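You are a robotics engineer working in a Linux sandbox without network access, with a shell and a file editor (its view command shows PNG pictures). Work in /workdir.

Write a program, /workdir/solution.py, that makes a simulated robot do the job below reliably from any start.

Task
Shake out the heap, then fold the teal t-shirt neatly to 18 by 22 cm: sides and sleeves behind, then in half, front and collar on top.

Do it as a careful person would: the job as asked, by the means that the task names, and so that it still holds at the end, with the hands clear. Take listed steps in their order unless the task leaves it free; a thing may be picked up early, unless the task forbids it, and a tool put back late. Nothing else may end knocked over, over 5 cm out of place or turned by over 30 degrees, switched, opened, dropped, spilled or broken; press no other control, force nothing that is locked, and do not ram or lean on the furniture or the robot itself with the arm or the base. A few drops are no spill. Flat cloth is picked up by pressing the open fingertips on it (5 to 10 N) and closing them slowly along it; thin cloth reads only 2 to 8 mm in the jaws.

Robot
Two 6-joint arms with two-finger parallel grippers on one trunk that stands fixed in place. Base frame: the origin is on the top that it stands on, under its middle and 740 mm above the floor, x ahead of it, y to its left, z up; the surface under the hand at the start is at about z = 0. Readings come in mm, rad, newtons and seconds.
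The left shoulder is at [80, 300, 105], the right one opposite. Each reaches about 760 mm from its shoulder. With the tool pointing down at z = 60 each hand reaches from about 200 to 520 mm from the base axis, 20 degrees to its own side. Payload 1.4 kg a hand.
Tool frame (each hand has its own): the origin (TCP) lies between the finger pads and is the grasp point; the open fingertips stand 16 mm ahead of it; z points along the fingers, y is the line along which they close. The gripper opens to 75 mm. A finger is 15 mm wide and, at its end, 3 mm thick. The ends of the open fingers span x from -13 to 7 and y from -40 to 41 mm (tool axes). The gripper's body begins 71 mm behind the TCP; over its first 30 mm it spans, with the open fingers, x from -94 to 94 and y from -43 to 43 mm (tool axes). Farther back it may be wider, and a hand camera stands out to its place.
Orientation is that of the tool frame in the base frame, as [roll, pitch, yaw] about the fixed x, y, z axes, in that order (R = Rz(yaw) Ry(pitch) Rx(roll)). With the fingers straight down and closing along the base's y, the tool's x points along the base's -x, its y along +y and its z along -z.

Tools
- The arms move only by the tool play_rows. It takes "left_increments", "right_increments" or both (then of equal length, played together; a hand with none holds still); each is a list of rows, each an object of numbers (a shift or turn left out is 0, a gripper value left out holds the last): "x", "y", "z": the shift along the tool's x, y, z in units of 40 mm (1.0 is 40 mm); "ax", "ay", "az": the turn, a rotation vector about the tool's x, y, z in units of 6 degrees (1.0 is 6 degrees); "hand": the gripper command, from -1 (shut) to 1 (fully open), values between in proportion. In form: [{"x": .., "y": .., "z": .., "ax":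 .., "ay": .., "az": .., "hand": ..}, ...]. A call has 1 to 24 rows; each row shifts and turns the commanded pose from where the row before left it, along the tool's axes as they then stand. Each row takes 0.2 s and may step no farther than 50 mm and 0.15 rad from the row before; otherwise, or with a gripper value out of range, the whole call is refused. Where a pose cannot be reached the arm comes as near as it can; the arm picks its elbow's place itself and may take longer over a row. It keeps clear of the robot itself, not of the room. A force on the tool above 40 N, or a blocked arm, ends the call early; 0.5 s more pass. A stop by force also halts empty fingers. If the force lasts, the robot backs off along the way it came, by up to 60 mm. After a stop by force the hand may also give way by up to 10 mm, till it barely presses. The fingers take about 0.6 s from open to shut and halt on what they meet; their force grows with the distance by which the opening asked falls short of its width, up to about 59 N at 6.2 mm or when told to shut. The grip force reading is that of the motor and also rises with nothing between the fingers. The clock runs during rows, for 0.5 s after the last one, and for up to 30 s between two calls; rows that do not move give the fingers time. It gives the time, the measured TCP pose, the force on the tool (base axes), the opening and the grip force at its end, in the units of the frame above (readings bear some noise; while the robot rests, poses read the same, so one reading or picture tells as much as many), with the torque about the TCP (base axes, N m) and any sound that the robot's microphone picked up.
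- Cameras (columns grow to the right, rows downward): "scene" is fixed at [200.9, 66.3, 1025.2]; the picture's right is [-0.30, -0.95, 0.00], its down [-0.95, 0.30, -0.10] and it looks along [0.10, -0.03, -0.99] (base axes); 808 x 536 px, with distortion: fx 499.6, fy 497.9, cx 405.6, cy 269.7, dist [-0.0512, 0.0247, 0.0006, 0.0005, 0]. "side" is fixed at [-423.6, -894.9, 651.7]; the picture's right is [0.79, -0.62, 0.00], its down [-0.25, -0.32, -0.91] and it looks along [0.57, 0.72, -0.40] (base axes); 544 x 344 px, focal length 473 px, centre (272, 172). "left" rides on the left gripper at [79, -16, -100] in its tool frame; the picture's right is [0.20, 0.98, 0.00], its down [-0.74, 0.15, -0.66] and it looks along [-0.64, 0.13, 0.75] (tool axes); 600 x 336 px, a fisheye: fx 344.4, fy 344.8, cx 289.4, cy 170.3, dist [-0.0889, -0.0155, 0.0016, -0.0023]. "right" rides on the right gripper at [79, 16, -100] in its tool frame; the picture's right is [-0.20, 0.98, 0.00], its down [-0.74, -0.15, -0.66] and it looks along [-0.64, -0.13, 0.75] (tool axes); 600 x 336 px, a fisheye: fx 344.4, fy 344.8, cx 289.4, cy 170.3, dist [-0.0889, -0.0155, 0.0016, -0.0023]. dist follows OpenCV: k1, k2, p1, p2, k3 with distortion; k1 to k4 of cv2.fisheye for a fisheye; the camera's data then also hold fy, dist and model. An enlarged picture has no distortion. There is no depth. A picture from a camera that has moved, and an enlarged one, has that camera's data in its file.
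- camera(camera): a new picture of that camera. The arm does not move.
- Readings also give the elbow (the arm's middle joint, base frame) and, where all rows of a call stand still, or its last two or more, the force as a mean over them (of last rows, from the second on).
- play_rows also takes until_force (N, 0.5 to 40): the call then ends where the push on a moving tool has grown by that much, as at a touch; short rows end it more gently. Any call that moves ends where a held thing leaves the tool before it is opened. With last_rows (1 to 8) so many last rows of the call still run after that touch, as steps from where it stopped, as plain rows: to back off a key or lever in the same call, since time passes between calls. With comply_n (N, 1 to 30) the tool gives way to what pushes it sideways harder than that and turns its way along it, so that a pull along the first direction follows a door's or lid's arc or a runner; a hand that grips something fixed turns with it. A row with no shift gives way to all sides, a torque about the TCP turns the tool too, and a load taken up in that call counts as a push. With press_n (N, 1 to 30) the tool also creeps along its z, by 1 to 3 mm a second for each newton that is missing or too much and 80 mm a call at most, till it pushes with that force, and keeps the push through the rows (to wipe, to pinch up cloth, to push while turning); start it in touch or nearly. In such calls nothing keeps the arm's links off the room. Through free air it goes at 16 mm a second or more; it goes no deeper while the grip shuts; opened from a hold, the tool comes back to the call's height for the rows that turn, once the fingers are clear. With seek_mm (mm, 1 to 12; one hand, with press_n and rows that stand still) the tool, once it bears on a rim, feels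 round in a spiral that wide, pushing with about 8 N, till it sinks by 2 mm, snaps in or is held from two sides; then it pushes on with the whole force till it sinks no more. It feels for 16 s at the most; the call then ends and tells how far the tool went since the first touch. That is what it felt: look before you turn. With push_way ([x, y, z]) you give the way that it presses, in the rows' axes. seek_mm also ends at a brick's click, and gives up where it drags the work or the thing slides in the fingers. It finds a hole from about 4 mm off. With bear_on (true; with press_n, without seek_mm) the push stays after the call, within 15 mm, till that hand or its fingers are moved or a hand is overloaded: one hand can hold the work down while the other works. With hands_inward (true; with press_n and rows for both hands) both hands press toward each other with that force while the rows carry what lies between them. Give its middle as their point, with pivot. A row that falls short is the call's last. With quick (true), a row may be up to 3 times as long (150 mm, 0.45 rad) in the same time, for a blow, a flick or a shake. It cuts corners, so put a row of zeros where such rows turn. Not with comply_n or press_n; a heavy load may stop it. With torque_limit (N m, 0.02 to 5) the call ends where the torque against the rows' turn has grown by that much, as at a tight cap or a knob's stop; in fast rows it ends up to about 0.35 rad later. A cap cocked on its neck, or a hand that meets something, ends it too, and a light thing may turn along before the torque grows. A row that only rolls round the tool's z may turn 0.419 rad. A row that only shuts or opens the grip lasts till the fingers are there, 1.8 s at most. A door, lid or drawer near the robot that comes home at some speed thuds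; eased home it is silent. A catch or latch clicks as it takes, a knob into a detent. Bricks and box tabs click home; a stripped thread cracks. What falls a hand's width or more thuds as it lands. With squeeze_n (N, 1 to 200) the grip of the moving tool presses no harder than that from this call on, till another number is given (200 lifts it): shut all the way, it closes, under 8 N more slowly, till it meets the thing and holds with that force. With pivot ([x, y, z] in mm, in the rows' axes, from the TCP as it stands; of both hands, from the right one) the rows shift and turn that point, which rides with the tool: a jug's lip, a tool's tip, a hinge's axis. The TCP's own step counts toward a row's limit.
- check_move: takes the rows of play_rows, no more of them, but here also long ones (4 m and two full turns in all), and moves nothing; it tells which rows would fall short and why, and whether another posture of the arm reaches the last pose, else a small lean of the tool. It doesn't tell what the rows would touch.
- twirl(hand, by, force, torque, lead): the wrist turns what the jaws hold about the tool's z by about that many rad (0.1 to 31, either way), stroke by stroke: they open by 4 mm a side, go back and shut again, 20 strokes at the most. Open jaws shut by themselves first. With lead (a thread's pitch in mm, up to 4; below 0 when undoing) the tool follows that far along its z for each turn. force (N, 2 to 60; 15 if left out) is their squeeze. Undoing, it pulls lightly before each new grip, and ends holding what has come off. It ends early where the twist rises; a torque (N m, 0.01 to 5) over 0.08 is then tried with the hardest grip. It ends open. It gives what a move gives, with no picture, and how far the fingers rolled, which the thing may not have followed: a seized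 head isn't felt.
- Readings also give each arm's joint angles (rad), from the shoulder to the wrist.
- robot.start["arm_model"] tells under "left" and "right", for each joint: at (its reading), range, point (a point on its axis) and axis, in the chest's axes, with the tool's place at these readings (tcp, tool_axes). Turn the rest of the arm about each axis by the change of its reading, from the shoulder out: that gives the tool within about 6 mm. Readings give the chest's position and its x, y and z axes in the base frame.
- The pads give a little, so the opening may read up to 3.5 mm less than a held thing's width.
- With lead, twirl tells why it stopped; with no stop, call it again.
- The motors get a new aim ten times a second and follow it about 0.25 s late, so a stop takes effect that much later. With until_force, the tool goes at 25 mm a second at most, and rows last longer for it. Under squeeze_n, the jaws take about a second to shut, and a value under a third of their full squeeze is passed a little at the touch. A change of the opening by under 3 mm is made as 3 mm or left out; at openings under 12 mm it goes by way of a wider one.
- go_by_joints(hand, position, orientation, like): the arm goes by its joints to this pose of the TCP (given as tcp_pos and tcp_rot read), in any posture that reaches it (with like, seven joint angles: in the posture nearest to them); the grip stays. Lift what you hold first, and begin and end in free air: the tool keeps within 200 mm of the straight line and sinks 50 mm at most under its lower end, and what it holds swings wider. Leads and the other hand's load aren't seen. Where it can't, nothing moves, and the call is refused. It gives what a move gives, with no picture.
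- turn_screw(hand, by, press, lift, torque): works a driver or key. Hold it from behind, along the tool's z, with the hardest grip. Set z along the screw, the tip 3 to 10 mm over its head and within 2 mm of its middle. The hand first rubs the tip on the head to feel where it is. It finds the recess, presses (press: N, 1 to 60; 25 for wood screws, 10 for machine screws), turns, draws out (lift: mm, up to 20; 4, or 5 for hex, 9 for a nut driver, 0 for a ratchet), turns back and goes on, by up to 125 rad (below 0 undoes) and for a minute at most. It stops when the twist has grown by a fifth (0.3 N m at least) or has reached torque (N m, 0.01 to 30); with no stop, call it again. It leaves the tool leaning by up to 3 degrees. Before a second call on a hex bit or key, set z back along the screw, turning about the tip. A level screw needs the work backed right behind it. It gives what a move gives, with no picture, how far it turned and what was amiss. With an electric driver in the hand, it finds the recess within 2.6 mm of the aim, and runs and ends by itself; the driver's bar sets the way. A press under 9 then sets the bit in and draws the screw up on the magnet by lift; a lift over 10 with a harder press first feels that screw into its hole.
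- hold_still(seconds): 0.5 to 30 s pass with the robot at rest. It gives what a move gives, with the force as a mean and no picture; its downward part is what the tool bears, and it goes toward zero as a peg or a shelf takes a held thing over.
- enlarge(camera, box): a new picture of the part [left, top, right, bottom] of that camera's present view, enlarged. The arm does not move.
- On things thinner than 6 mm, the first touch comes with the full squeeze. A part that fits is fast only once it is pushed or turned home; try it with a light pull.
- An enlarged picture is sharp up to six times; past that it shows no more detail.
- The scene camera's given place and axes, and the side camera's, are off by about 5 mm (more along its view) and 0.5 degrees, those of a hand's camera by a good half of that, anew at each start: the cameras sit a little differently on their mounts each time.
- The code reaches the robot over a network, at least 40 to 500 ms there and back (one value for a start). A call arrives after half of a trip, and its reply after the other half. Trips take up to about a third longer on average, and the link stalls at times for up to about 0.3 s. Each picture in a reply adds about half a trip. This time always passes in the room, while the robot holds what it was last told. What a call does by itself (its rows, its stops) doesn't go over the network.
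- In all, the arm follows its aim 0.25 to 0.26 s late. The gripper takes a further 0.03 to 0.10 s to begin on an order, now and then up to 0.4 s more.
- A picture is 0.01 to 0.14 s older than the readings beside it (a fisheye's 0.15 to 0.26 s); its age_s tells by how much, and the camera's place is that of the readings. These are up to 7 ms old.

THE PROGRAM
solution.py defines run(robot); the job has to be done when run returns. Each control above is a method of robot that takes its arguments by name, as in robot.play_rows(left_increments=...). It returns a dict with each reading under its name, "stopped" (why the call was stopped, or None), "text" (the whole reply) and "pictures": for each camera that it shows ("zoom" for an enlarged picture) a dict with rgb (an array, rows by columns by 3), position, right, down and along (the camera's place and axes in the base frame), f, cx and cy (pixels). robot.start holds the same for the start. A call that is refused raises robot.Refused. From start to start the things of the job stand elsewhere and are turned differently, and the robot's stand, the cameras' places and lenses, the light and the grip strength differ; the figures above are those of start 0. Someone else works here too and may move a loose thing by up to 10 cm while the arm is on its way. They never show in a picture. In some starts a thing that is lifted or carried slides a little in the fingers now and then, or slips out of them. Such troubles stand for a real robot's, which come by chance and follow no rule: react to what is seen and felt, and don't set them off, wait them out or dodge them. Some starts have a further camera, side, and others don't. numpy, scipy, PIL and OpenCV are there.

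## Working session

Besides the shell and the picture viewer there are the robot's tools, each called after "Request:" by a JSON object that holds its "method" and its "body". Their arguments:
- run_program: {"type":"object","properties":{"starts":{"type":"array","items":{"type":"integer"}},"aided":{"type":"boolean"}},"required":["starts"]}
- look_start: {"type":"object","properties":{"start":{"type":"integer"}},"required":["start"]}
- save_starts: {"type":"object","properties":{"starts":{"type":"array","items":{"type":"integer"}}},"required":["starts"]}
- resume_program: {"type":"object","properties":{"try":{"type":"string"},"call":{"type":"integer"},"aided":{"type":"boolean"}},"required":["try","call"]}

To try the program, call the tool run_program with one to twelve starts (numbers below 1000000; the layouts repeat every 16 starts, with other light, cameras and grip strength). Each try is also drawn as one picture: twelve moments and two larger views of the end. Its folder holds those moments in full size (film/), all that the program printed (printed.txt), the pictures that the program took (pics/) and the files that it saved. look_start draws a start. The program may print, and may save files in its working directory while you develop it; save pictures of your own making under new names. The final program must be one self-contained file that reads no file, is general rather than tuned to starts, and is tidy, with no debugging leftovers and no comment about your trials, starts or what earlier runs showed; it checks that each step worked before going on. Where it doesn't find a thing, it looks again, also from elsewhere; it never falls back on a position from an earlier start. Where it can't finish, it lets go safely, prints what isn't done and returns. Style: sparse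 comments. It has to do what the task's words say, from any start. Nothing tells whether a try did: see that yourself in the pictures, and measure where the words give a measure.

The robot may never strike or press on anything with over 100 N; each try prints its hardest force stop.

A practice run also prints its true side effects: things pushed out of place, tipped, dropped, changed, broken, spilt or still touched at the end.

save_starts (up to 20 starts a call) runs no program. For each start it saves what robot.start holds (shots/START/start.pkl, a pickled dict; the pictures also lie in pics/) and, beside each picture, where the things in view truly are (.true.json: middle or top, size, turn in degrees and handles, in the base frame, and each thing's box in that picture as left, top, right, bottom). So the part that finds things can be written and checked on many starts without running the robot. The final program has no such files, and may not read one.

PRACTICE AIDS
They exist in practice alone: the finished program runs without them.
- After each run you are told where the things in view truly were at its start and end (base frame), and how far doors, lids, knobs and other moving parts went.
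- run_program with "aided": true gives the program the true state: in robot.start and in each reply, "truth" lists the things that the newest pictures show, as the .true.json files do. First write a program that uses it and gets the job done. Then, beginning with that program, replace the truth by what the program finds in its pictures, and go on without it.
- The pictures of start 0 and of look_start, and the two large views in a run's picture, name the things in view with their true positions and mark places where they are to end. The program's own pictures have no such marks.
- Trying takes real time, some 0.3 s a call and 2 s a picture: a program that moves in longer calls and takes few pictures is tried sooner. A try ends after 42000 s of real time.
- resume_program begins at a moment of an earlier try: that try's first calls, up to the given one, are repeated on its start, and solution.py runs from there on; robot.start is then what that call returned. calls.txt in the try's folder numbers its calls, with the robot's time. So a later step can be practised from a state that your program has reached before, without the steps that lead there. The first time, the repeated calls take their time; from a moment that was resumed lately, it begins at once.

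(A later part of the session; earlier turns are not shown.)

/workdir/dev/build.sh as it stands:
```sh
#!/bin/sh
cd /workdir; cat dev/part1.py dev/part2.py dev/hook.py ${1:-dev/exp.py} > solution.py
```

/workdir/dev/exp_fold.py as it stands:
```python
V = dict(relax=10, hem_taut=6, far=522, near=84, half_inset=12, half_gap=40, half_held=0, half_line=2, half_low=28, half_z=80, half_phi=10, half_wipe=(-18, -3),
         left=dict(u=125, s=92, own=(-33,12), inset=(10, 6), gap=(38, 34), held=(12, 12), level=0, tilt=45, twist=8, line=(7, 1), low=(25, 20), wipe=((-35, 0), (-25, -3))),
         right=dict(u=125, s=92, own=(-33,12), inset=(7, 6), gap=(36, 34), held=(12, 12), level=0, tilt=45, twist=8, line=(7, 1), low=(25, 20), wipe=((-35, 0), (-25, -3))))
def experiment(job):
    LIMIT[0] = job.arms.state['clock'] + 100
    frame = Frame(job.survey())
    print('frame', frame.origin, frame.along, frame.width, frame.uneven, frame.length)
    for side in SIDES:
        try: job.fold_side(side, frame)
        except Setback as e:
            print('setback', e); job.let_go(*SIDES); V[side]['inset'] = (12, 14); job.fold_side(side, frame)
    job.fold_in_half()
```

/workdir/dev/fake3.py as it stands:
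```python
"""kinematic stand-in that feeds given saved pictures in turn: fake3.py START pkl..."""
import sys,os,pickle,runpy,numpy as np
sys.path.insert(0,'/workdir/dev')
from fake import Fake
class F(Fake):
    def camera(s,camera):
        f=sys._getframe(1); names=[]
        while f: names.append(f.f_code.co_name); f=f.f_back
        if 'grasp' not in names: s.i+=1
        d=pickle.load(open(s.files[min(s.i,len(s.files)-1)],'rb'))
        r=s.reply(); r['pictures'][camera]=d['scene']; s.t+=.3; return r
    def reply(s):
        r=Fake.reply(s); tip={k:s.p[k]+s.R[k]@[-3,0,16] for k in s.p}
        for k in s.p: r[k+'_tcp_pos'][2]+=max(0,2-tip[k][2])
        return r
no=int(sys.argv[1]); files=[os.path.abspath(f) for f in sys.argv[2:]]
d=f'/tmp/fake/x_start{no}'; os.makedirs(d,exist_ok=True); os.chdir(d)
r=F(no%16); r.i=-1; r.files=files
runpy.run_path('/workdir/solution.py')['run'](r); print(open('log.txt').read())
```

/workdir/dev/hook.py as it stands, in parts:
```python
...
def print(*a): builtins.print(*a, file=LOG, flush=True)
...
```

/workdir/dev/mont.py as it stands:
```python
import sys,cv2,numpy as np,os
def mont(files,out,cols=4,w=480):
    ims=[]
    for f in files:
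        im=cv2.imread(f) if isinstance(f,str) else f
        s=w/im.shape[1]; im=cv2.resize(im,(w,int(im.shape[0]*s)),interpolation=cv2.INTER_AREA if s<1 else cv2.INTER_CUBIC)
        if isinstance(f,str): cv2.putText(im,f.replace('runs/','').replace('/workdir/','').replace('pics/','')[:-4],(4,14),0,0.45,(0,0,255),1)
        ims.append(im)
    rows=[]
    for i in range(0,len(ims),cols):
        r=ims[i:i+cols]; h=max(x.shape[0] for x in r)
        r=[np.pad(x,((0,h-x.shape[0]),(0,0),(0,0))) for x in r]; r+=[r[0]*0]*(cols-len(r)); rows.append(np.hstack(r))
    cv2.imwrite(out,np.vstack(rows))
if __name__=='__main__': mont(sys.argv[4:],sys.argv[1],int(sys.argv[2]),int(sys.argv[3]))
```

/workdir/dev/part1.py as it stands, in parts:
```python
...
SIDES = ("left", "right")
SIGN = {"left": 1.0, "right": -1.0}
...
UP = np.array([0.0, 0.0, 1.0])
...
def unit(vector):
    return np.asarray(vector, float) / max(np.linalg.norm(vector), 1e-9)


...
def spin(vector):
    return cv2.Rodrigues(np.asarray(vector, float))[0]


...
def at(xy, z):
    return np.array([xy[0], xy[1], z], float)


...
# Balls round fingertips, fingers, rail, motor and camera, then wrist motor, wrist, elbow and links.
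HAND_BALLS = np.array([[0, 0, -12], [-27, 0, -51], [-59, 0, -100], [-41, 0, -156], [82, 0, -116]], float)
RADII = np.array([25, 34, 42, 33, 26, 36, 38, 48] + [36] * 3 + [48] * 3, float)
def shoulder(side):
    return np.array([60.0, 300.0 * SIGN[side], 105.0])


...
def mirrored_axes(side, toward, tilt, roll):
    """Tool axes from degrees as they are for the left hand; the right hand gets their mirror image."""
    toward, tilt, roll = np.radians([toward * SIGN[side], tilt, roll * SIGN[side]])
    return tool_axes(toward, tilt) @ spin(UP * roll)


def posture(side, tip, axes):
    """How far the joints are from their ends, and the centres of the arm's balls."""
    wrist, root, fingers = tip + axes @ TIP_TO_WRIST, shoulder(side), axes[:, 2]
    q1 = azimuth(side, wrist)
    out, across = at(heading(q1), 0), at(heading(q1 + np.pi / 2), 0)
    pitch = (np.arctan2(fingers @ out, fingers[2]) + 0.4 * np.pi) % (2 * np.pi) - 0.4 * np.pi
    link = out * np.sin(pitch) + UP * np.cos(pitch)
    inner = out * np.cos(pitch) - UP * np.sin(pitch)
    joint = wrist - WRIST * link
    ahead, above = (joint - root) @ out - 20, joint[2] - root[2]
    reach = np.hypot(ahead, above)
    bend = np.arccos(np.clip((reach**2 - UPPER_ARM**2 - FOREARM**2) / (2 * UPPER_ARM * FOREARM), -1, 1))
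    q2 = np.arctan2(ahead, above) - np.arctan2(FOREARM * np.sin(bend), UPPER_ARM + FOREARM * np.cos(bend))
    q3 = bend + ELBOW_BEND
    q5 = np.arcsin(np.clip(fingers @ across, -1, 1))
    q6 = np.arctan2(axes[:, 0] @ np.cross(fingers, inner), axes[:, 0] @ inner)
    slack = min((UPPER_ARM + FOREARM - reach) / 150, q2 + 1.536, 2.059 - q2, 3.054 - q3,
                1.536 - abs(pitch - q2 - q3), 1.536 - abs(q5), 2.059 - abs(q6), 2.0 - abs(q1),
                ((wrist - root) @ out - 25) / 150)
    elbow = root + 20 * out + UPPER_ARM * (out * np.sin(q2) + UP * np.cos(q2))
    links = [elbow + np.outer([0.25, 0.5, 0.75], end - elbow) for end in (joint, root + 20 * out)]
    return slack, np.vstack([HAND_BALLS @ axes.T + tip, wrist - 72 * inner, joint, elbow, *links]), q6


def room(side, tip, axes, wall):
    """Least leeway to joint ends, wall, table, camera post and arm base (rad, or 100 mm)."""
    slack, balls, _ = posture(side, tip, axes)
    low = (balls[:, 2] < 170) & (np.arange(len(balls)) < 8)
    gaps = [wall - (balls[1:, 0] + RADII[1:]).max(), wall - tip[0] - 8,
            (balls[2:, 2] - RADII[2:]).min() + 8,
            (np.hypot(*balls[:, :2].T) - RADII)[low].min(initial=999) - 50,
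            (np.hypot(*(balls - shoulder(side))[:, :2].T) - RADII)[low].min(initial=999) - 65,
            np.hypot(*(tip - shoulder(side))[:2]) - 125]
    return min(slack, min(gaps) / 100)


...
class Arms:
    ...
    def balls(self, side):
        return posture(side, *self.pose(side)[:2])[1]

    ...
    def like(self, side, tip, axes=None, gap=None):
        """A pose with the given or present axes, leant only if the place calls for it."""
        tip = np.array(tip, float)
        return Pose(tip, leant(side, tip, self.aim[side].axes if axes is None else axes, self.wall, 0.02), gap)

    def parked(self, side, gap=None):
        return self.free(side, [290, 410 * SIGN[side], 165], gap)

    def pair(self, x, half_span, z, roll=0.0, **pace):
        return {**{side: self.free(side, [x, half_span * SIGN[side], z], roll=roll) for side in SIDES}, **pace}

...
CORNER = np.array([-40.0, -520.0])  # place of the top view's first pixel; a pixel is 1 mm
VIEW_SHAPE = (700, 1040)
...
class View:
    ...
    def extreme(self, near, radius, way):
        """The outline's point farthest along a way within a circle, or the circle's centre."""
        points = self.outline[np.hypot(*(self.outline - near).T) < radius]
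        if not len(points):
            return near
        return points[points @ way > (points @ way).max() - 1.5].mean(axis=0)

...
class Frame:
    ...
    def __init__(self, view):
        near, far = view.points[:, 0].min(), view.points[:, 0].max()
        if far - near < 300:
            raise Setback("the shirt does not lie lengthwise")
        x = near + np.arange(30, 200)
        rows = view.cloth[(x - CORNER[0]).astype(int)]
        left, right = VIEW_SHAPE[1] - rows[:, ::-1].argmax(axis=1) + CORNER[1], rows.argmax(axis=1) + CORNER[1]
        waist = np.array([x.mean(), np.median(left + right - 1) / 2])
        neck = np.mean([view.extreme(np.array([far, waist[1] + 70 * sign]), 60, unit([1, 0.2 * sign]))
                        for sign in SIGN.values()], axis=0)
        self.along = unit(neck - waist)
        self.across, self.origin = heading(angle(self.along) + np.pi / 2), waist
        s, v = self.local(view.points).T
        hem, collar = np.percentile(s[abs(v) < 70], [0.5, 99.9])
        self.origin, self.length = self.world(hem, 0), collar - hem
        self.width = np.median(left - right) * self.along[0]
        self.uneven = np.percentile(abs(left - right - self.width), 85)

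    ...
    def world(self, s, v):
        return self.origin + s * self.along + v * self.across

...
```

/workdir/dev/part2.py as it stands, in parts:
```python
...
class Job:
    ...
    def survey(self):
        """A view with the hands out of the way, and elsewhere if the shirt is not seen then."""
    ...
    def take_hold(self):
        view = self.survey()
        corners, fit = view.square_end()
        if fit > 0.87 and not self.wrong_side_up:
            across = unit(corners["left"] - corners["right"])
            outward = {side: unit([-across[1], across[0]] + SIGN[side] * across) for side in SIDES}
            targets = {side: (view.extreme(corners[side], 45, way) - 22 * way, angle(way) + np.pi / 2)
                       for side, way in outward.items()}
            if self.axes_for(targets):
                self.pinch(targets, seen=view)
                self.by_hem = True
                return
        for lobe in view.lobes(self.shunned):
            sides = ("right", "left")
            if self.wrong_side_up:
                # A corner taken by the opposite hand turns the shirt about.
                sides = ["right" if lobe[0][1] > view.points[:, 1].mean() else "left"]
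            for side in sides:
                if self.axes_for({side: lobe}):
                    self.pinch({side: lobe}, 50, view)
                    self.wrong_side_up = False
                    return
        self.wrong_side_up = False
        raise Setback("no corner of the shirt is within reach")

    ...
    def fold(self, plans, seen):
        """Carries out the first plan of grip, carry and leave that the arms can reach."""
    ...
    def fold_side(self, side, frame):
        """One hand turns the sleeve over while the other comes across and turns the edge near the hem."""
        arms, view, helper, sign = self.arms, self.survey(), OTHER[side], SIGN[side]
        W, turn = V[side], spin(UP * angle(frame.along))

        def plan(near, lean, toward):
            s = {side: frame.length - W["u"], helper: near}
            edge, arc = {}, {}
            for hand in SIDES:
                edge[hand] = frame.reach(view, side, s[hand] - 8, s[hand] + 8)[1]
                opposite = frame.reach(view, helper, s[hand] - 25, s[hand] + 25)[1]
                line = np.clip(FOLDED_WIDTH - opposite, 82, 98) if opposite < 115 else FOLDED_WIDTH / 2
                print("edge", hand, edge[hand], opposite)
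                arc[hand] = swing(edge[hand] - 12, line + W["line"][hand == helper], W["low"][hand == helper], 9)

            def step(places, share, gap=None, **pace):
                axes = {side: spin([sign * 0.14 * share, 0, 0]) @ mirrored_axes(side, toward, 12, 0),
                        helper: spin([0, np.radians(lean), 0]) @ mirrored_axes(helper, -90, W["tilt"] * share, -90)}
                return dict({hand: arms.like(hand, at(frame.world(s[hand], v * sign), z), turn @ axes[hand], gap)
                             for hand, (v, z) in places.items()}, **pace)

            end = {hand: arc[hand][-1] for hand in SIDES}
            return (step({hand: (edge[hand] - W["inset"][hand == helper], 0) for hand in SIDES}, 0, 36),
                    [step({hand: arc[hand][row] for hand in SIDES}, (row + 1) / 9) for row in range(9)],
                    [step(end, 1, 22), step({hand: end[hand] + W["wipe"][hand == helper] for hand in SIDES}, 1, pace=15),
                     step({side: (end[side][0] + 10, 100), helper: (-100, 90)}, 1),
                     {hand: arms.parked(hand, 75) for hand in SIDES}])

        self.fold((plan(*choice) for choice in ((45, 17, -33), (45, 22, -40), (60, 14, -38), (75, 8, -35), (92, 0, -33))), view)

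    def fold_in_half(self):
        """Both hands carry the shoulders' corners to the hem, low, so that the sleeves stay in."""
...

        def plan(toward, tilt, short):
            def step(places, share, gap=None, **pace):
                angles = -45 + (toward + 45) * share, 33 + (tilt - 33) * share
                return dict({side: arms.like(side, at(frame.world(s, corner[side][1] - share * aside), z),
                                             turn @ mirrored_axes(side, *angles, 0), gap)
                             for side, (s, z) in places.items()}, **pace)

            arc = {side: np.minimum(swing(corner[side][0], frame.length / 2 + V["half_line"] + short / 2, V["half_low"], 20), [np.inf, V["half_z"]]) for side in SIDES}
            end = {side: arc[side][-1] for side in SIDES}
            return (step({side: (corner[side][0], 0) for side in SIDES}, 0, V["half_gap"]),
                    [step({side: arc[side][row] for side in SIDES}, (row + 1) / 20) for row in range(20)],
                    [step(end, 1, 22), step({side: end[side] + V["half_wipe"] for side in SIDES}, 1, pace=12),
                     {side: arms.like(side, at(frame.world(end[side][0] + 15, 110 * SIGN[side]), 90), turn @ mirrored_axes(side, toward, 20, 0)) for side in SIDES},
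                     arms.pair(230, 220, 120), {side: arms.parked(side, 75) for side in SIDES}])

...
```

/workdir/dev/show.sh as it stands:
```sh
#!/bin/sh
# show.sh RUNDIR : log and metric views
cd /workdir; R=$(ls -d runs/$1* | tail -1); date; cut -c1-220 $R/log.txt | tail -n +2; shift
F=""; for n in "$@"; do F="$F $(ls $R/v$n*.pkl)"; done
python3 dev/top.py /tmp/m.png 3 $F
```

```bash
cd /workdir; python3 - <<'E'
exec(open('dev/part1.py').read())
for lean in (10,17,24):
  for tilt in (25,35,45):
    out=[]
    for tip in ([112,54,20],[106,25,17],[106,80,45]):
        tip=np.array(tip,float); ax=spin(UP*-0.07)@spin([0,np.radians(lean),0])@mirrored_axes('right',-90,tilt,-90)
        sl,b,q6=posture('right',tip,ax); out.append((round(float(sl),2),round(float(q6),2),round(float(room('right',tip,ax,590)),2),b[4].round().tolist()))
    print(lean,tilt,out)
E
```

```text
10 25 [(0.73, 1.33, -0.29, [46.0, 9.0, 138.0]), (0.72, 1.31, -0.31, [40.0, -20.0, 135.0]), (0.68, 1.38, -0.22, [40.0, 35.0, 163.0])]
10 35 [(0.64, 1.37, -0.32, [43.0, -8.0, 128.0]), (0.53, 1.34, -0.24, [37.0, -37.0, 125.0]), (0.64, 1.42, -0.35, [37.0, 18.0, 153.0])]
10 45 [(0.46, 1.41, -0.3, [40.0, -23.0, 115.0]), (0.35, 1.39, -0.14, [34.0, -52.0, 112.0]), (0.58, 1.46, -0.42, [34.0, 3.0, 140.0])]
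17 25 [(0.74, 1.32, -0.14, [61.0, 8.0, 145.0]), (0.75, 1.29, -0.17, [55.0, -21.0, 142.0]), (0.69, 1.37, -0.11, [55.0, 34.0, 170.0])]
17 35 [(0.66, 1.38, -0.18, [57.0, -9.0, 135.0]), (0.55, 1.34, -0.13, [51.0, -38.0, 132.0]), (0.63, 1.43, -0.22, [51.0, 17.0, 160.0])]
17 45 [(0.47, 1.45, -0.19, [52.0, -24.0, 122.0]), (0.37, 1.42, -0.06, [46.0, -53.0, 119.0]), (0.55, 1.51, -0.3, [46.0, 2.0, 147.0])]
24 25 [(0.76, 1.3, 0.01, [77.0, 7.0, 149.0]), (0.77, 1.26, -0.02, [71.0, -22.0, 146.0]), (0.7, 1.36, 0.58, [71.0, 33.0, 174.0])]
24 35 [(0.68, 1.38, -0.04, [71.0, -10.0, 140.0]), (0.58, 1.34, -0.0, [65.0, -39.0, 137.0]), (0.61, 1.45, -0.09, [65.0, 16.0, 165.0])]
24 45 [(0.49, 1.49, -0.07, [65.0, -25.0, 128.0]), (0.38, 1.45, 0.04, [59.0, -54.0, 125.0]), (0.51, 1.55, -0.17, [59.0, 1.0, 153.0])]
```

```bash
cd /workdir; python3 - <<'E'
p=open('dev/part1.py').read()
p=p.replace("[-41, 0, -156], [82, 0, -116]], float)","[-41, 0, -156], [82, -16, -116]], float)")
p=p.replace("np.vstack([HAND_BALLS @ axes.T + tip,","np.vstack([HAND_BALLS * [1, SIGN[side], 1] @ axes.T + tip,")
p=p.replace('''    low = (balls[:, 2] < 170) & (np.arange(len(balls)) < 8)
''','''    x, y, z = balls[:8].T
''').replace('''            (np.hypot(*balls[:, :2].T) - RADII)[low].min(initial=999) - 50,
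            (np.hypot(*(balls - shoulder(side))[:, :2].T) - RADII)[low].min(initial=999) - 65,
''','''            (np.hypot(x + np.maximum(z - 100, 0) / 2, y) - RADII[:8] - np.interp(z, [60, 90], [50, 32])).min(),
            (np.hypot(*(balls - shoulder(side))[:8, :2].T) - RADII[:8])[z < 170].min(initial=999) - 65,
''')
open('dev/part1.py','w').write(p)
E
python3 dev/fit.py | grep -E "base 4|4, 5|4, 2"; sed -i 's/((45, 17, -33), (45, 22, -40), (60, 14, -38)/((45, 17, -41), (45, 13, -45), (60, 12, -41)/' dev/part2.py; sh dev/build.sh; F=runs/017_start4/v02*.pkl; G=runs/017_start4/v04*.pkl; S=runs/017_start4/v06*.pkl; python3 dev/fake3.py 4 $F $F $F $G $G $S | grep -E '\?|FAKE|Error|Trace|fold l'
```

```text
base base 2 bad [-4, 26, 65] ok [] 3
base base 4 bad [6, 7, 10, 22, 30, 33, 34, 36] ok [-25, -23, -23, -12, -9, -8, -8, -6] 118
post post 2 bad [-21, -7, -6, -3, 1] ok [-10, -4, 2, 9, 19, 27, 38] 12
post base 4 bad [13] ok [21, 24, 27] 4
cross (4, 2) bad [-18, -18, -18, -18, -15, -13, -9, 7] ok [-33, -27, -25, -21, -20, -19, -18, -17] 68
cross (4, 5) bad [-4, -4, -1, -1, 0, 1, 3, 25] ok [-38, -30, -25, -22, -21, -20, -20, -18] 98
#10 [9.9|0] fold l [361  -1  25] e[0 0 0] F[0 0 0] o4 f0 t6 | r [112  54  20] e[0 0 0] F[0 0 0] o4 f0 t43
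#13 [14.2|0] fold l [290 410 165] e[0 0 0] F[0 0 0] o75.0 f0 t0 | r [ 290 -410  165] e[0 0 0] F[0 0 0] o75.0 f0 t0
    ? arms apart (14, 'row', 8, 'balls', 5, 4)
    ? arms apart (14, 'row', 8, 'balls', 5, 4)
    ? arms apart (14, 'row', 0, 'balls', 5, 4)
    ? arms apart (14, 'row', 0, 'balls', 5, 4)
#21 [22.3|0] fold l [106 -38  20] e[0 0 0] F[0 0 0] o4 f0 t-43 | r [358 -46  25] e[0 0 0] F[0 0 0] o4 f0 t-6
#24 [26.4|0] fold l [290 410 165] e[0 0 0] F[0 0 0] o75.0 f0 t-0 | r [ 290 -410  165] e[0 0 0] F[0 0 0] o75.0 f0 t0
#32 [36.1|1] fold l [99 83 28] e[0 0 0] F[0 0 0] o4 f0 t-0 | r [ 74 -53  28] e[0 0 0] F[0 0 0] o4 f0 t0
#35 [40.0|1] fold l [290 410 165] e[0 0 0] F[0 0 0] o75.0 f0 t-0 | r [ 290 -410  165] e[0 0 0] F[0 0 0] o75.0 f0 t0
```

```bash
cd /workdir; sed -i 's/\[82, -16, -116\]/[82, 0, -116]/; s/HAND_BALLS \* \[1, SIGN\[side\], 1\] @/HAND_BALLS @/' dev/part1.py; sh dev/build.sh; F=runs/017_start4/v02*.pkl; G=runs/017_start4/v04*.pkl; S=runs/017_start4/v06*.pkl; python3 dev/fake3.py 4 $F $F $F $G $G $S | grep -E '\?|FAKE|Error|Trace'
```

```text
(no output)
```

Request:
{"method": "resume_program", "body": {"try": "013_start4", "call": 39, "aided": true}}

```text
start 4: the program ran to its end; ended at 116 s after 44 calls; force stops 0; side effects: none; picture: runs/019_start4/film.png
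truly, at the start (base frame, mm): teal t-shirt middle [280.0, -130.0, 32.0], its own corners (two of the hem, then the upper outer ends) [[256.0, -158.0, 2.0], [264.0, -99.0, 1.0], [247.0, -41.0, 1.0], [327.0, -174.0, 1.0]], the middle of its top edge [294.0, -106.0, 61.0], 19% lying open; black diamond middle [260.0, -567.0, 17.0], turned -106.0 degrees; beige diamond middle [185.0, -567.0, 8.0], turned -68.0 degrees; gold diamond middle [260.0, -652.0, 13.0], turned -64.0 degrees; beige diamond middle [110.0, -567.0, 8.0], turned -94.0 degrees; black diamond middle [185.0, -652.0, 17.0], turned -111.0 degrees
truly, at the end (base frame, mm): teal t-shirt middle [146.0, 7.0, 16.0], its own corners (two of the hem, then the upper outer ends) [[70.0, 40.0, 12.0], [69.0, -6.0, 9.0], [106.0, -49.0, 13.0], [139.0, 51.0, 19.0]], the middle of its top edge [127.0, 4.0, 34.0], 23% lying open; black diamond middle [260.0, -567.0, 17.0], turned -106.0 degrees; beige diamond middle [185.0, -567.0, 8.0], turned -68.0 degrees; beige diamond middle [110.0, -567.0, 8.0], turned -94.0 degrees; gold diamond middle [260.0, -652.0, 13.0], turned -64.0 degrees; black diamond middle [185.0, -652.0, 17.0], turned -111.0 degrees; beige diamond middle [110.0, -652.0, 8.0], turned -70.0 degrees
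```

```bash
cd /workdir; dev/show.sh 019 04 05 06 07 08
```

```text
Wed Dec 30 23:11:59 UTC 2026
#1    v01_experiment area 132722 print 8296 open 0.9 top 29.0 [[72, 166, 9], [51, -140, 6], [393, -146, 1], [366, 154, 1], [479, -16, 2]]
frame [63.91  9.71] [ 1.   -0.07] 309.3390871845401 10.33908718454012 421.6859634062225
#2    v02_fold_side area 132719 print 8284 open 0.9 top 29.0 [[72, 166, 9], [51, -140, 6], [393, -146, 1], [366, 154, 1], [479, -16, 2]]
edge left 198.62364878026654 182.17035121671412
edge right 147.0370056968592 152.9760426829663
    pinch left [372.34 179.57] closing 45 fingers [ 0.15 -0.15 -0.98]
    pinch right [117.95 146.51] closing 86 fingers [-0.29  0.02 -0.96]
#5 [75.5|15] grasp l [372 187  65] e[0 7 5] F[-1  2  0] o36.0 f0 t0 | r [116 146  67] e[-2  0  7] F[-1 -7 -1] o35.6 f0 t1
#7 [76.9|28] grasp l [381 182   5] e[ 9  3 12] F[1 1 2] o36.0 f0 t0 | r [115 149   8] e[-3  3 15] F[2 3 5] o35.8 f0 t1
#8 [77.9|46] grasp l [380 181   5] e[ 8  1 12] F[ 1 -1  4] o1.6 f55 t-0 | r [114 149   8] e[-4  3 15] F[1 1 5] o2.2 f55 t1
#9 [80.3|86] fold l [362   3  33] e[1 4 8] F[-2  4  0] o1.6 f55 t5 | r [108  55  18] e[-4  1 -2] F[2 2 0] o2.2 f55 t42
#10    v03_fold area 54833 print 632 open 0.72 top 38.0 [[58, 52, 11], [51, -140, 4], [393, -146, 1], [360, 24, 12], [478, -15, 2]]
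#12 [84.5|130] fold l [294 413 167] e[4 3 2] F[-2 -1 -3] o74.6 f0 t-0 | r [ 288 -404  164] e[-2  6 -1] F[-2  2 -2] o74.9 f0 t0
#13    v04_fold_side area 106221 print 5861 open 0.72 top 37.0 [[60, 53, 12], [51, -140, 4], [393, -146, 1], [359, 21, 12], [478, -15, 2]]
edge left 152.2855894907039 98.48669915736956
edge right 178.2063315014972 93.54009151587974
    pinch left [  99.33 -138.2 ] closing 86 fingers [-0.29  0.02 -0.96]
    pinch right [ 348.92 -178.5 ] closing 127 fingers [ 0.17  0.13 -0.98]
#16 [87.4|139] grasp l [ 108 -135   66] e[8 3 6] F[-1  6 -2] o35.6 f0 t-0 | r [ 342 -182   59] e[-7 -3 -1] F[-2 -2 -2] o35.9 f0 t0
#18 [88.8|149] grasp l [ 107 -141   10] e[ 8 -3 17] F[ 0 -1  6] o35.6 f0 t-1 | r [ 350 -178    3] e[ 1  0 10] F[ 1 -1 10] o35.9 f0 t0
#19 [94.5|244] grasp l [ 105 -139   11] e[ 6 -1 18] F[ 0 -1  5] o2.9 f55 t-1 | r [ 347 -173    4] e[-1  5 11] F[-1  0  7] o6.2 f8 t1
#20 [97.0|297] fold l [113 -32  23] e[ 7 -1  3] F[ 2 -3 -1] o2.7 f55 t-42 | r [350 -51  27] e[-8 -1  2] F[-2 -3 -1] o5.9 f6 t-5
#21    v05_fold area 38563 print 14 open 0.5 top 49.0 [[53, 45, 12], [72, -52, 24], [397, -48, 13], [355, 19, 12], [474, -17, 2]]
#23 [101.0|354] fold l [297 410 164] e[ 7  0 -1] F[-2 -3 -2] o75.0 f0 t-1 | r [ 289 -412  160] e[-1 -2 -5] F[-2  2 -2] o75.0 f0 t-1
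#24    v06_fold_in_half area 71774 print 1775 open 0.5 top 49.0 [[53, 45, 12], [55, -7, 17], [399, -46, 11], [354, 20, 11], [474, -17, 2]]
strip [54.53 19.73] [ 1.   -0.09] 171.35439653902938 1.6456034609706194 427.63945647862965
{'left': array([397.09,  74.65]), 'right': array([411.14, -61.77])}
plan refused right hand would fall short: row 14, 15 (row 14: the arm would meet the robot's body; short by 26.0 mm and 0.0 rad; another posture of the arm reaches the last pose)
    ? arms apart (6, 'row', 27, 'balls', 5, 5)
plan refused right hand would fall short: row 14, 15 (row 14: the arm would meet the robot's body; short by 25.0 mm and 0.017 rad; another posture of the arm reaches the last pose)
plan refused right hand would fall short: row 15, 16 (row 15: the arm would meet the robot's body; short by 29.0 mm and 0.035 rad; another posture of the arm reaches the last pose)
plan refused right hand would fall short: row 15, 16 (row 15: the arm would meet the robot's body; short by 22.0 mm and 0.017 rad; another posture of the arm reaches the last pose)
plan refused right hand would fall short: row 14, 15 (row 14: the arm would meet the robot's body; short by 10.0 mm and 0.0 rad; another posture of the arm reaches the last pose)
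    ? arms apart (6, 'row', 30, 'balls', 5, 5)
plan refused right hand would fall short: row 14, 15 (row 14: the arm would meet the robot's body; short by 8.0 mm and 0.0 rad; another posture of the arm reaches the last pose)
plan refused right hand would fall short: row 15, 16 (row 15: the arm would meet the robot's body; short by 19.0 mm and 0.0 rad; another posture of the arm reaches the last pose)
    ? arms apart (14, 'row', 30, 'balls', 5, 5)
plan refused right hand would fall short: row 15, 16 (row 15: the arm would meet the robot's body; short by 5.0 mm and 0.0 rad; another posture of the arm reaches the last pose)
    pinch left [456.59  59.73] closing 40 fingers [ 0.35 -0.42 -0.84]
    pinch right [458.78 -77.4 ] closing 130 fingers [ 0.42  0.35 -0.84]
#35 [104.5|371] grasp l [459  66  66] e[3 6 6] F[-4  3  0] o40.0 f0 t0 | r [456 -80  59] e[-3 -2 -1] F[-4 -2 -2] o40.0 f0 t0
#37 [105.9|386] grasp l [468  59  14] e[12 -1 21] F[1 0 2] o40.0 f0 t1 | r [464 -73   8] e[ 6  4 15] F[-1 -1  2] o40.0 f0 t-0
#38 [107.3|420] grasp l [467  57  13] e[11 -3 20] F[0 0 3] o2.1 f55 t0 | r [465 -71   8] e[ 6  6 15] F[0 1 3] o2.9 f55 t0
#39 [112.0|544] fold l [127  75  40] e[ 5 -7 12] F[2 0 2] o2.1 f55 t-2 | r [ 97 -44  39] e[ 0  9 11] F[1 2 3] o2.9 f55 t1
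#40    v07_fold area 19999 print 0 open 0.22 top 45.0 [[70, 42, 13], [68, -8, 9], [106, -51, 9], [138, 50, 17], [128, 2, 33]]
#42 [115.6|629] fold l [294 414 165] e[4 4 0] F[-2 -2 -2] o75.0 f0 t-0 | r [ 288 -410  165] e[-2  0  0] F[-2  1 -2] o75.0 f0 t-0
#43    v08_fold_in_half area 31545 print 57 open 0.23 top 63.0 [[70, 40, 12], [69, -6, 9], [106, -49, 13], [139, 51, 19], [127, 4, 34]]
folded ((151.51217651367188, 5.1097564697265625), (179.00949096679688, 188.50662231445312), 83.6598129272461) 31545 57
```

View /tmp/m.png

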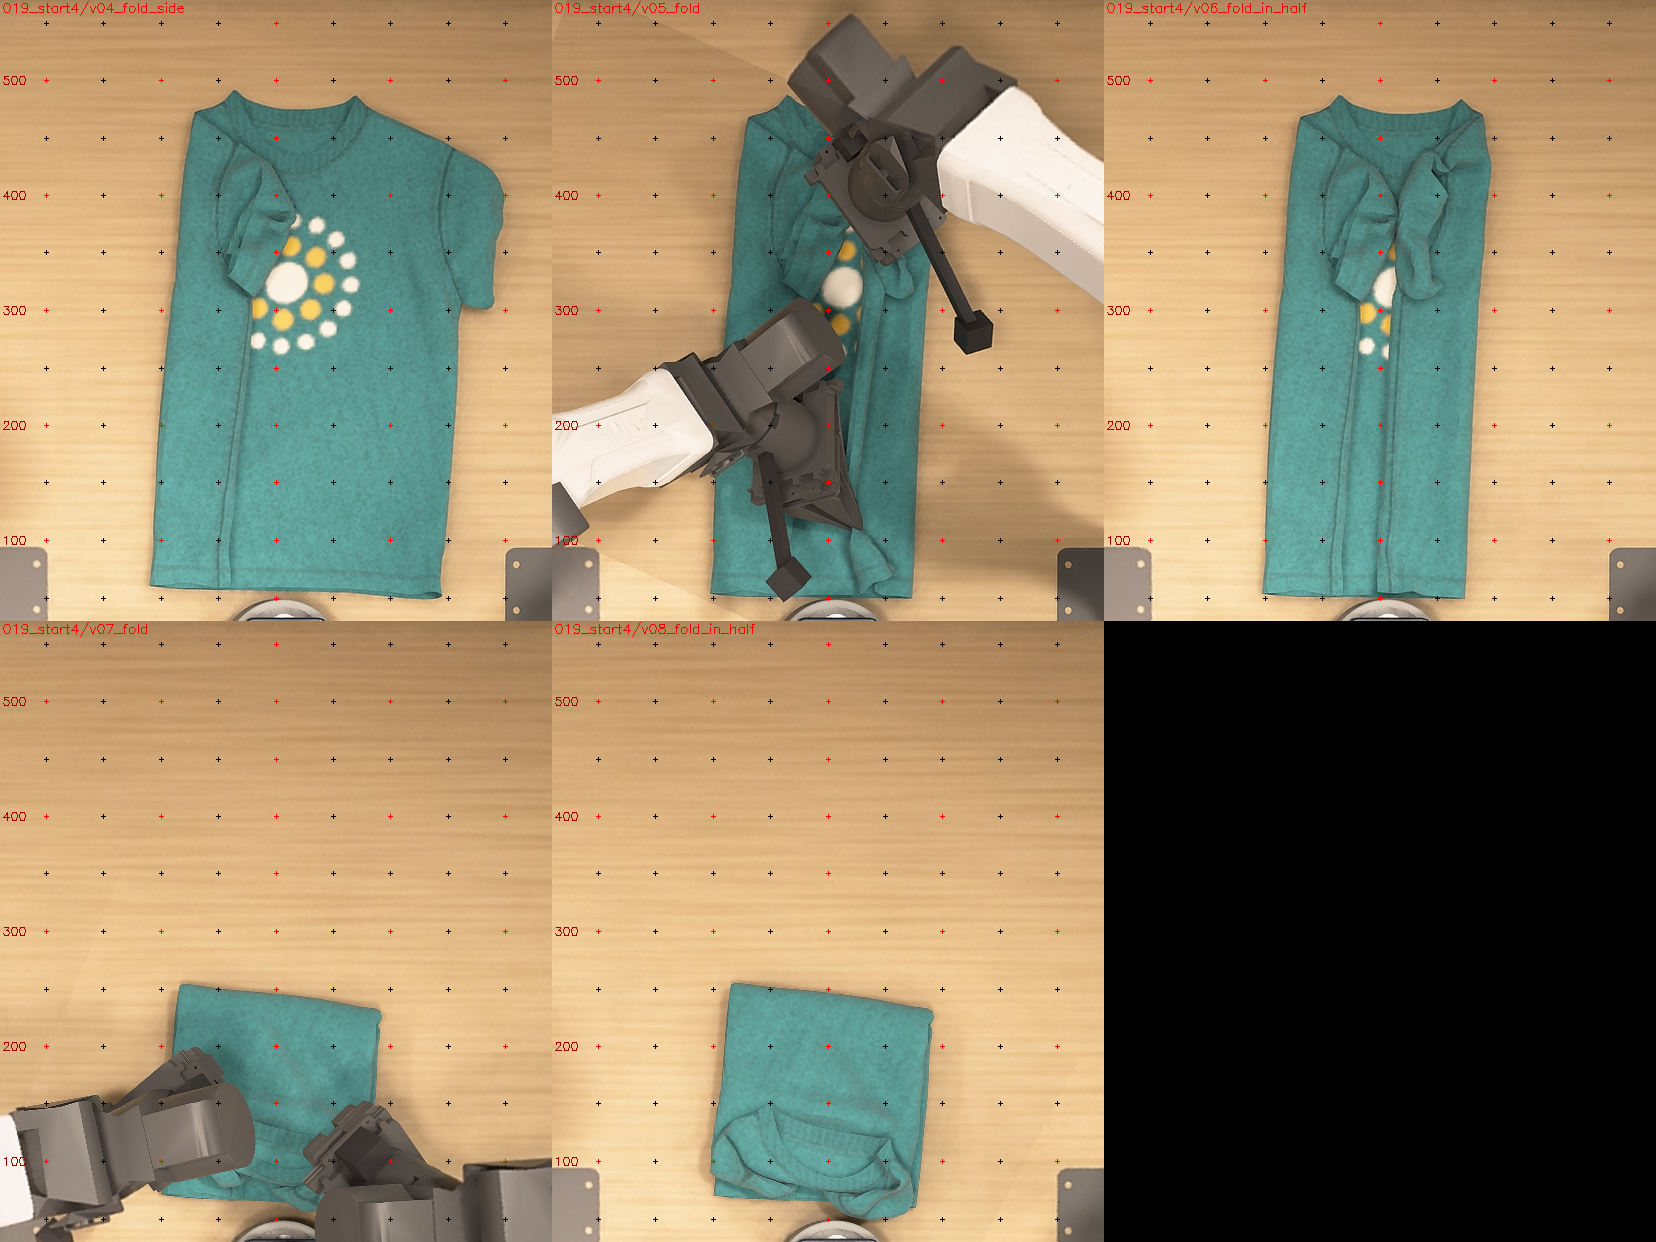

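```bash
cd /workdir; sed -n 61,66p runs/019_start4/calls.txt; python3 - <<'E'
p=open('dev/part2.py').read()
a=p.index('        def plan(toward, tilt, short):'); b=p.index('        view = self.survey()\n        print("folded"')
p=p[:a]+'''        def plan(toward, tilt, lean, short):
            def step(places, share, gap=None, **pace):
                angles = -45 + (toward + 45) * share, 33 + (tilt - 33) * share
                axes = turn @ spin([0, -np.radians(lean) * share, 0])
                return dict({side: arms.like(side, at(frame.world(s, corner[side][1] - share * aside), z),
                                             axes @ mirrored_axes(side, *angles, 0), gap)
                             for side, (s, z) in places.items()}, **pace)

            end = {side: np.array([frame.length - corner[side][0] + V["half_end"] + short, V["half_low"]]) for side in SIDES}
            high, low = V["half_z"], V["half_low"]
            return (step({side: (corner[side][0], 0) for side in SIDES}, 0, V["half_gap"]),
                    [step({side: (corner[side][0] - 0.8 * high, high) for side in SIDES}, 0.2, pace=30),
                     step({side: (end[side][0] + V["half_slope"] * (high - low), high) for side in SIDES}, 0.8, pace=30),
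                     step(end, 1, pace=20)],
                    [step(end, 1, 22), step({side: end[side] + V["half_wipe"] for side in SIDES}, 1, pace=12),
                     {side: arms.like(side, at(frame.world(end[side][0] + 15, 110 * SIGN[side]), 90), turn @ mirrored_axes(side, -55, 22, 0)) for side in SIDES},
                     arms.pair(230, 220, 120), {side: arms.parked(side, 75) for side in SIDES}])

        self.fold((plan(*posture, short) for short in (0, 12, 25) for posture in ((-80, 26, 15), (-70, 26, 8), (-55, 28, 0))), view)
'''+p[b:]
open('dev/part2.py','w').write(p)
E
cp dev/exp.py dev/exp_fold.py; cat > dev/exp.py <<'E'
V = dict(half_inset=9, half_gap=36, half_end=10, half_low=18, half_z=80, half_slope=1.4, half_wipe=(-14, -3))
def experiment(job):
    LIMIT[0] = job.arms.state['clock'] + 100
    job.fold_in_half()
E
sh dev/build.sh; S=runs/019_start4/v06*.pkl; python3 dev/fake3.py 4 $S | grep -vE 'open 0'
```

```text
61 97.3 s enlarge
62 101.0 s play_rows
63 101.1 s camera
64 101.2 s enlarge
65 101.5 s check_move
66 101.7 s check_move
began 23:13:23 /tmp/fake/x_start4 {'half_inset': 9, 'half_gap': 36, 'half_end': 10, 'half_low': 18, 'half_z': 80, 'half_slope': 1.4, 'half_wipe': (-14, -3)}
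#1 [1.5|0] survey l [290 410 165] e[0 0 0] F[0 0 0] o75.0 f0 t0 | r [ 290 -410  165] e[0 0 0] F[0 0 0] o75.0 f0 t-0
strip [54.53 19.73] [ 1.   -0.09] 171.35439653902938 1.6456034609706194 427.63945647862965
{'left': array([399.21,  76.77]), 'right': array([413.26, -63.89])}
    pinch left [458.89  61.66] closing 40 fingers [ 0.35 -0.42 -0.84]
    pinch right [460.71 -79.69] closing 130 fingers [ 0.42  0.35 -0.84]
#5 [4.0|0] grasp l [459  62  60] e[0 0 0] F[0 0 0] o36.0 f0 t0 | r [461 -80  60] e[0 0 0] F[0 0 0] o36.0 f0 t-0
#7 [5.6|0] grasp l [459  62   2] e[0 0 9] F[0 0 0] o36.0 f0 t0 | r [461 -80   2] e[0 0 9] F[0 0 0] o36.0 f0 t-0
#8 [6.5|0] grasp l [459  62   2] e[0 0 9] F[0 0 0] o4 f0 t0 | r [461 -80   2] e[0 0 9] F[0 0 0] o4 f0 t-0
#9 [10.8|0] fold l [99 86 18] e[0 0 0] F[0 0 0] o4 f0 t14 | r [ 73 -52  18] e[0 0 0] F[0 0 0] o4 f0 t-14
#12 [14.7|0] fold l [290 410 165] e[0 0 0] F[0 0 0] o75.0 f0 t-0 | r [ 290 -410  165] e[0 0 0] F[0 0 0] o75.0 f0 t-0
folded ((267.8365478515625, 2.3766403198242188), (175.20021057128906, 436.50048828125), 86.43424987792969) 71774 1775
```

```bash
cd /workdir; python3 - <<'E'
p=open('dev/part1.py').read()
a=p.index('        x = near + np.arange(30, 200)'); b=p.index('        self.along = unit(neck - waist)')
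p=p[:a]+'''
        def edges(x):
            rows = view.cloth[(x - CORNER[0]).astype(int)]
            left, right = VIEW_SHAPE[1] - rows[:, ::-1].argmax(axis=1), rows.argmax(axis=1)
            return np.array([x.mean(), np.median(left + right - 1) / 2 + CORNER[1]]), left - right

        waist, widths = edges(near + np.arange(30, 200))
        neck, shoulders = edges(far - np.arange(50, 150))
        if np.median(shoulders) > 240:
            neck = np.mean([view.extreme(np.array([far, waist[1] + 70 * sign]), 60, unit([1, 0.2 * sign]))
                            for sign in SIGN.values()], axis=0)
'''+p[b:]
p=p.replace("np.median(left - right) * self.along[0]","np.median(widths) * self.along[0]").replace("np.percentile(abs(left - right - self.width), 85)","np.percentile(abs(widths - self.width), 85)")
open('dev/part1.py','w').write(p)
E
sh dev/build.sh; S=runs/019_start4/v06*.pkl; python3 dev/fake3.py 4 $S | grep -vE 'open 0'
```

```text
began 23:13:41 /tmp/fake/x_start4 {'half_inset': 9, 'half_gap': 36, 'half_end': 10, 'half_low': 18, 'half_z': 80, 'half_slope': 1.4, 'half_wipe': (-14, -3)}
#1 [1.5|0] survey l [290 410 165] e[0 0 0] F[0 0 0] o75.0 f0 t0 | r [ 290 -410  165] e[0 0 0] F[0 0 0] o75.0 f0 t-0
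strip [54.76 18.13] [ 1.   -0.07] 171.54692051691254 1.453079483087464 426.94807931766957
{'left': array([399.99,  72.64]), 'right': array([412.37, -68.04])}
    pinch left [458.97  61.56] closing 41 fingers [ 0.36 -0.41 -0.84]
    pinch right [461.11 -79.65] closing 131 fingers [ 0.41  0.36 -0.84]
#5 [4.0|0] grasp l [459  62  60] e[0 0 0] F[0 0 0] o36.0 f0 t0 | r [461 -80  60] e[0 0 0] F[0 0 0] o36.0 f0 t-0
#7 [5.6|0] grasp l [459  62   2] e[0 0 9] F[0 0 0] o36.0 f0 t0 | r [461 -80   2] e[0 0 9] F[0 0 0] o36.0 f0 t-0
#8 [6.5|0] grasp l [459  62   2] e[0 0 9] F[0 0 0] o4 f0 t0 | r [461 -80   2] e[0 0 9] F[0 0 0] o4 f0 t-0
#9 [10.8|0] fold l [97 86 18] e[0 0 0] F[0 0 0] o4 f0 t14 | r [ 74 -54  18] e[0 0 0] F[0 0 0] o4 f0 t-14
#12 [14.7|0] fold l [290 410 165] e[0 0 0] F[0 0 0] o75.0 f0 t-0 | r [ 290 -410  165] e[0 0 0] F[0 0 0] o75.0 f0 t0
folded ((267.8365478515625, 2.3766403198242188), (175.20021057128906, 436.50048828125), 86.43424987792969) 71774 1775
```

Request:
{"method": "resume_program", "body": {"try": "019_start4", "call": 63, "aided": true}}

```text
start 4: the program ran to its end; ended at 121 s after 20 calls; force stops 0; side effects: tee is still touched; picture: runs/020_start4/film.png
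truly, at the start (base frame, mm): teal t-shirt middle [280.0, -130.0, 32.0], its own corners (two of the hem, then the upper outer ends) [[256.0, -158.0, 2.0], [264.0, -99.0, 1.0], [247.0, -41.0, 1.0], [327.0, -174.0, 1.0]], the middle of its top edge [294.0, -106.0, 61.0], 19% lying open; black diamond middle [260.0, -567.0, 17.0], turned -106.0 degrees; beige diamond middle [185.0, -567.0, 8.0], turned -68.0 degrees; gold diamond middle [260.0, -652.0, 13.0], turned -64.0 degrees; beige diamond middle [110.0, -567.0, 8.0], turned -94.0 degrees; black diamond middle [185.0, -652.0, 17.0], turned -111.0 degrees
truly, at the end (base frame, mm): teal t-shirt middle [170.0, 5.0, 15.0], its own corners (two of the hem, then the upper outer ends) [[52.0, 59.0, 12.0], [49.0, 7.0, 15.0], [156.0, -47.0, 22.0], [208.0, 38.0, 17.0]], the middle of its top edge [83.0, 13.0, 12.0], 27% lying open; black diamond middle [260.0, -567.0, 17.0], turned -106.0 degrees; beige diamond middle [185.0, -567.0, 8.0], turned -68.0 degrees; beige diamond middle [110.0, -567.0, 8.0], turned -94.0 degrees; gold diamond middle [260.0, -652.0, 13.0], turned -64.0 degrees; black diamond middle [185.0, -652.0, 17.0], turned -111.0 degrees; beige diamond middle [110.0, -652.0, 8.0], turned -70.0 degrees
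```

```bash
cd /workdir; dev/show.sh 020 02 03; python3 dev/mont.py /tmp/m.png 2 800 runs/020*/z02* runs/020*/z03*
```

```text
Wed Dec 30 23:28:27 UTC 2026
#1    v01_fold_in_half area 71784 print 1777 open 0.5 top 49.0 [[53, 45, 12], [55, -7, 17], [399, -46, 11], [354, 20, 11], [474, -17, 2]]
strip [54.75 18.13] [ 1.   -0.07] 171.54692051691254 1.453079483087464 426.9576902973602
{'left': array([400.  ,  72.64]), 'right': array([412.38, -68.04])}
plan refused left hand would fall short: row 13, 14, 15, 16 (row 13: the arm would meet the robot's body; short by 9.0 mm and 0.017 rad; another posture of the arm reaches the last pose)
right hand would fall short: row 14, 15, 16 (row 14: the arm would meet the robot's body; short by 21.0 mm and 0.017 rad; anot
plan refused right hand would fall short: row 13, 14, 15 (row 13: the arm would meet the robot's body; short by 17.0 mm and 0.017 rad; another posture of the arm reaches the last pose)
plan refused right hand would fall short: row 13, 14 (row 13: the arm would meet the robot's body; short by 17.0 mm and 0.0 rad; another posture of the arm reaches the last pose)
plan refused left hand would fall short: row 14, 15, 16, 17, 18 (row 14: the arm would meet the robot's body; short by 17.0 mm and 0.035 rad; another posture of the arm reaches the last pose)
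right hand would fall short: row 14, 15, 16 (row 14: the arm would meet the robot's body; short by 12.0 mm and 0.017 rad;
plan refused right hand would fall short: row 13, 14 (row 13: the arm would meet the robot's body; short by 5.0 mm and 0.0 rad; another posture of the arm reaches the last pose)
plan refused right hand would fall short: row 13, 14 (row 13: the arm would meet the robot's body; short by 5.0 mm and 0.0 rad; another posture of the arm reaches the last pose)
plan refused left hand would fall short: row 16, 17, 18 (row 16: the arm would meet the robot's body; short by 60.0 mm and 0.401 rad; another posture of the arm reaches the last pose)
right hand would fall short: row 15 (row 15: the arm would meet the robot's body; short by 16.0 mm and 0.0 rad; another posture o
    pinch left [458.97  61.56] closing 41 fingers [ 0.36 -0.41 -0.84]
    pinch right [461.11 -79.65] closing 131 fingers [ 0.41  0.36 -0.84]
#11 [104.9|339] grasp l [452  68  59] e[-7  7 -1] F[-2  3  0] o36.0 f0 t0 | r [460 -79  68] e[-1  0  8] F[ 0 -1  0] o36.0 f0 t1
#13 [106.3|352] grasp l [463  60  13] e[ 4 -1 20] F[0 1 5] o36.0 f0 t1 | r [465 -76   9] e[ 4  4 16] F[-1  0  2] o36.0 f0 t0
#14 [107.7|382] grasp l [462  59  13] e[ 3 -3 20] F[0 0 4] o2.0 f55 t1 | r [465 -75   9] e[ 4  5 16] F[0 0 1] o2.3 f55 t0
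#15 [112.0|506] fold l [118  80  27] e[-4 -4  9] F[ 1 -2  2] o2.0 f55 t7 | r [102 -44  36] e[ 3 12 18] F[2 1 2] o2.3 f55 t-7
#16    v02_fold area 24649 print 0 open 0.27 top 45.0 [[53, 56, 12], [49, 7, 16], [150, -50, 19], [206, 38, 14], [125, 6, 33]]
#18 [120.1|778] fold l [288 414 165] e[-2  4  0] F[ 0 -1  0] o74.8 f0 t1 | r [ 290 -409  169] e[0 1 4] F[-2  2 -2] o74.9 f0 t0
#19    v03_fold_in_half area 38569 print 0 open 0.27 top 41.0 [[52, 59, 12], [49, 7, 15], [156, -47, 22], [208, 38, 17], [83, 13, 12]]
folded ((155.3407440185547, 8.189140319824219), (183.40316772460938, 219.98983764648438), 81.97276306152344) 38569 0
```

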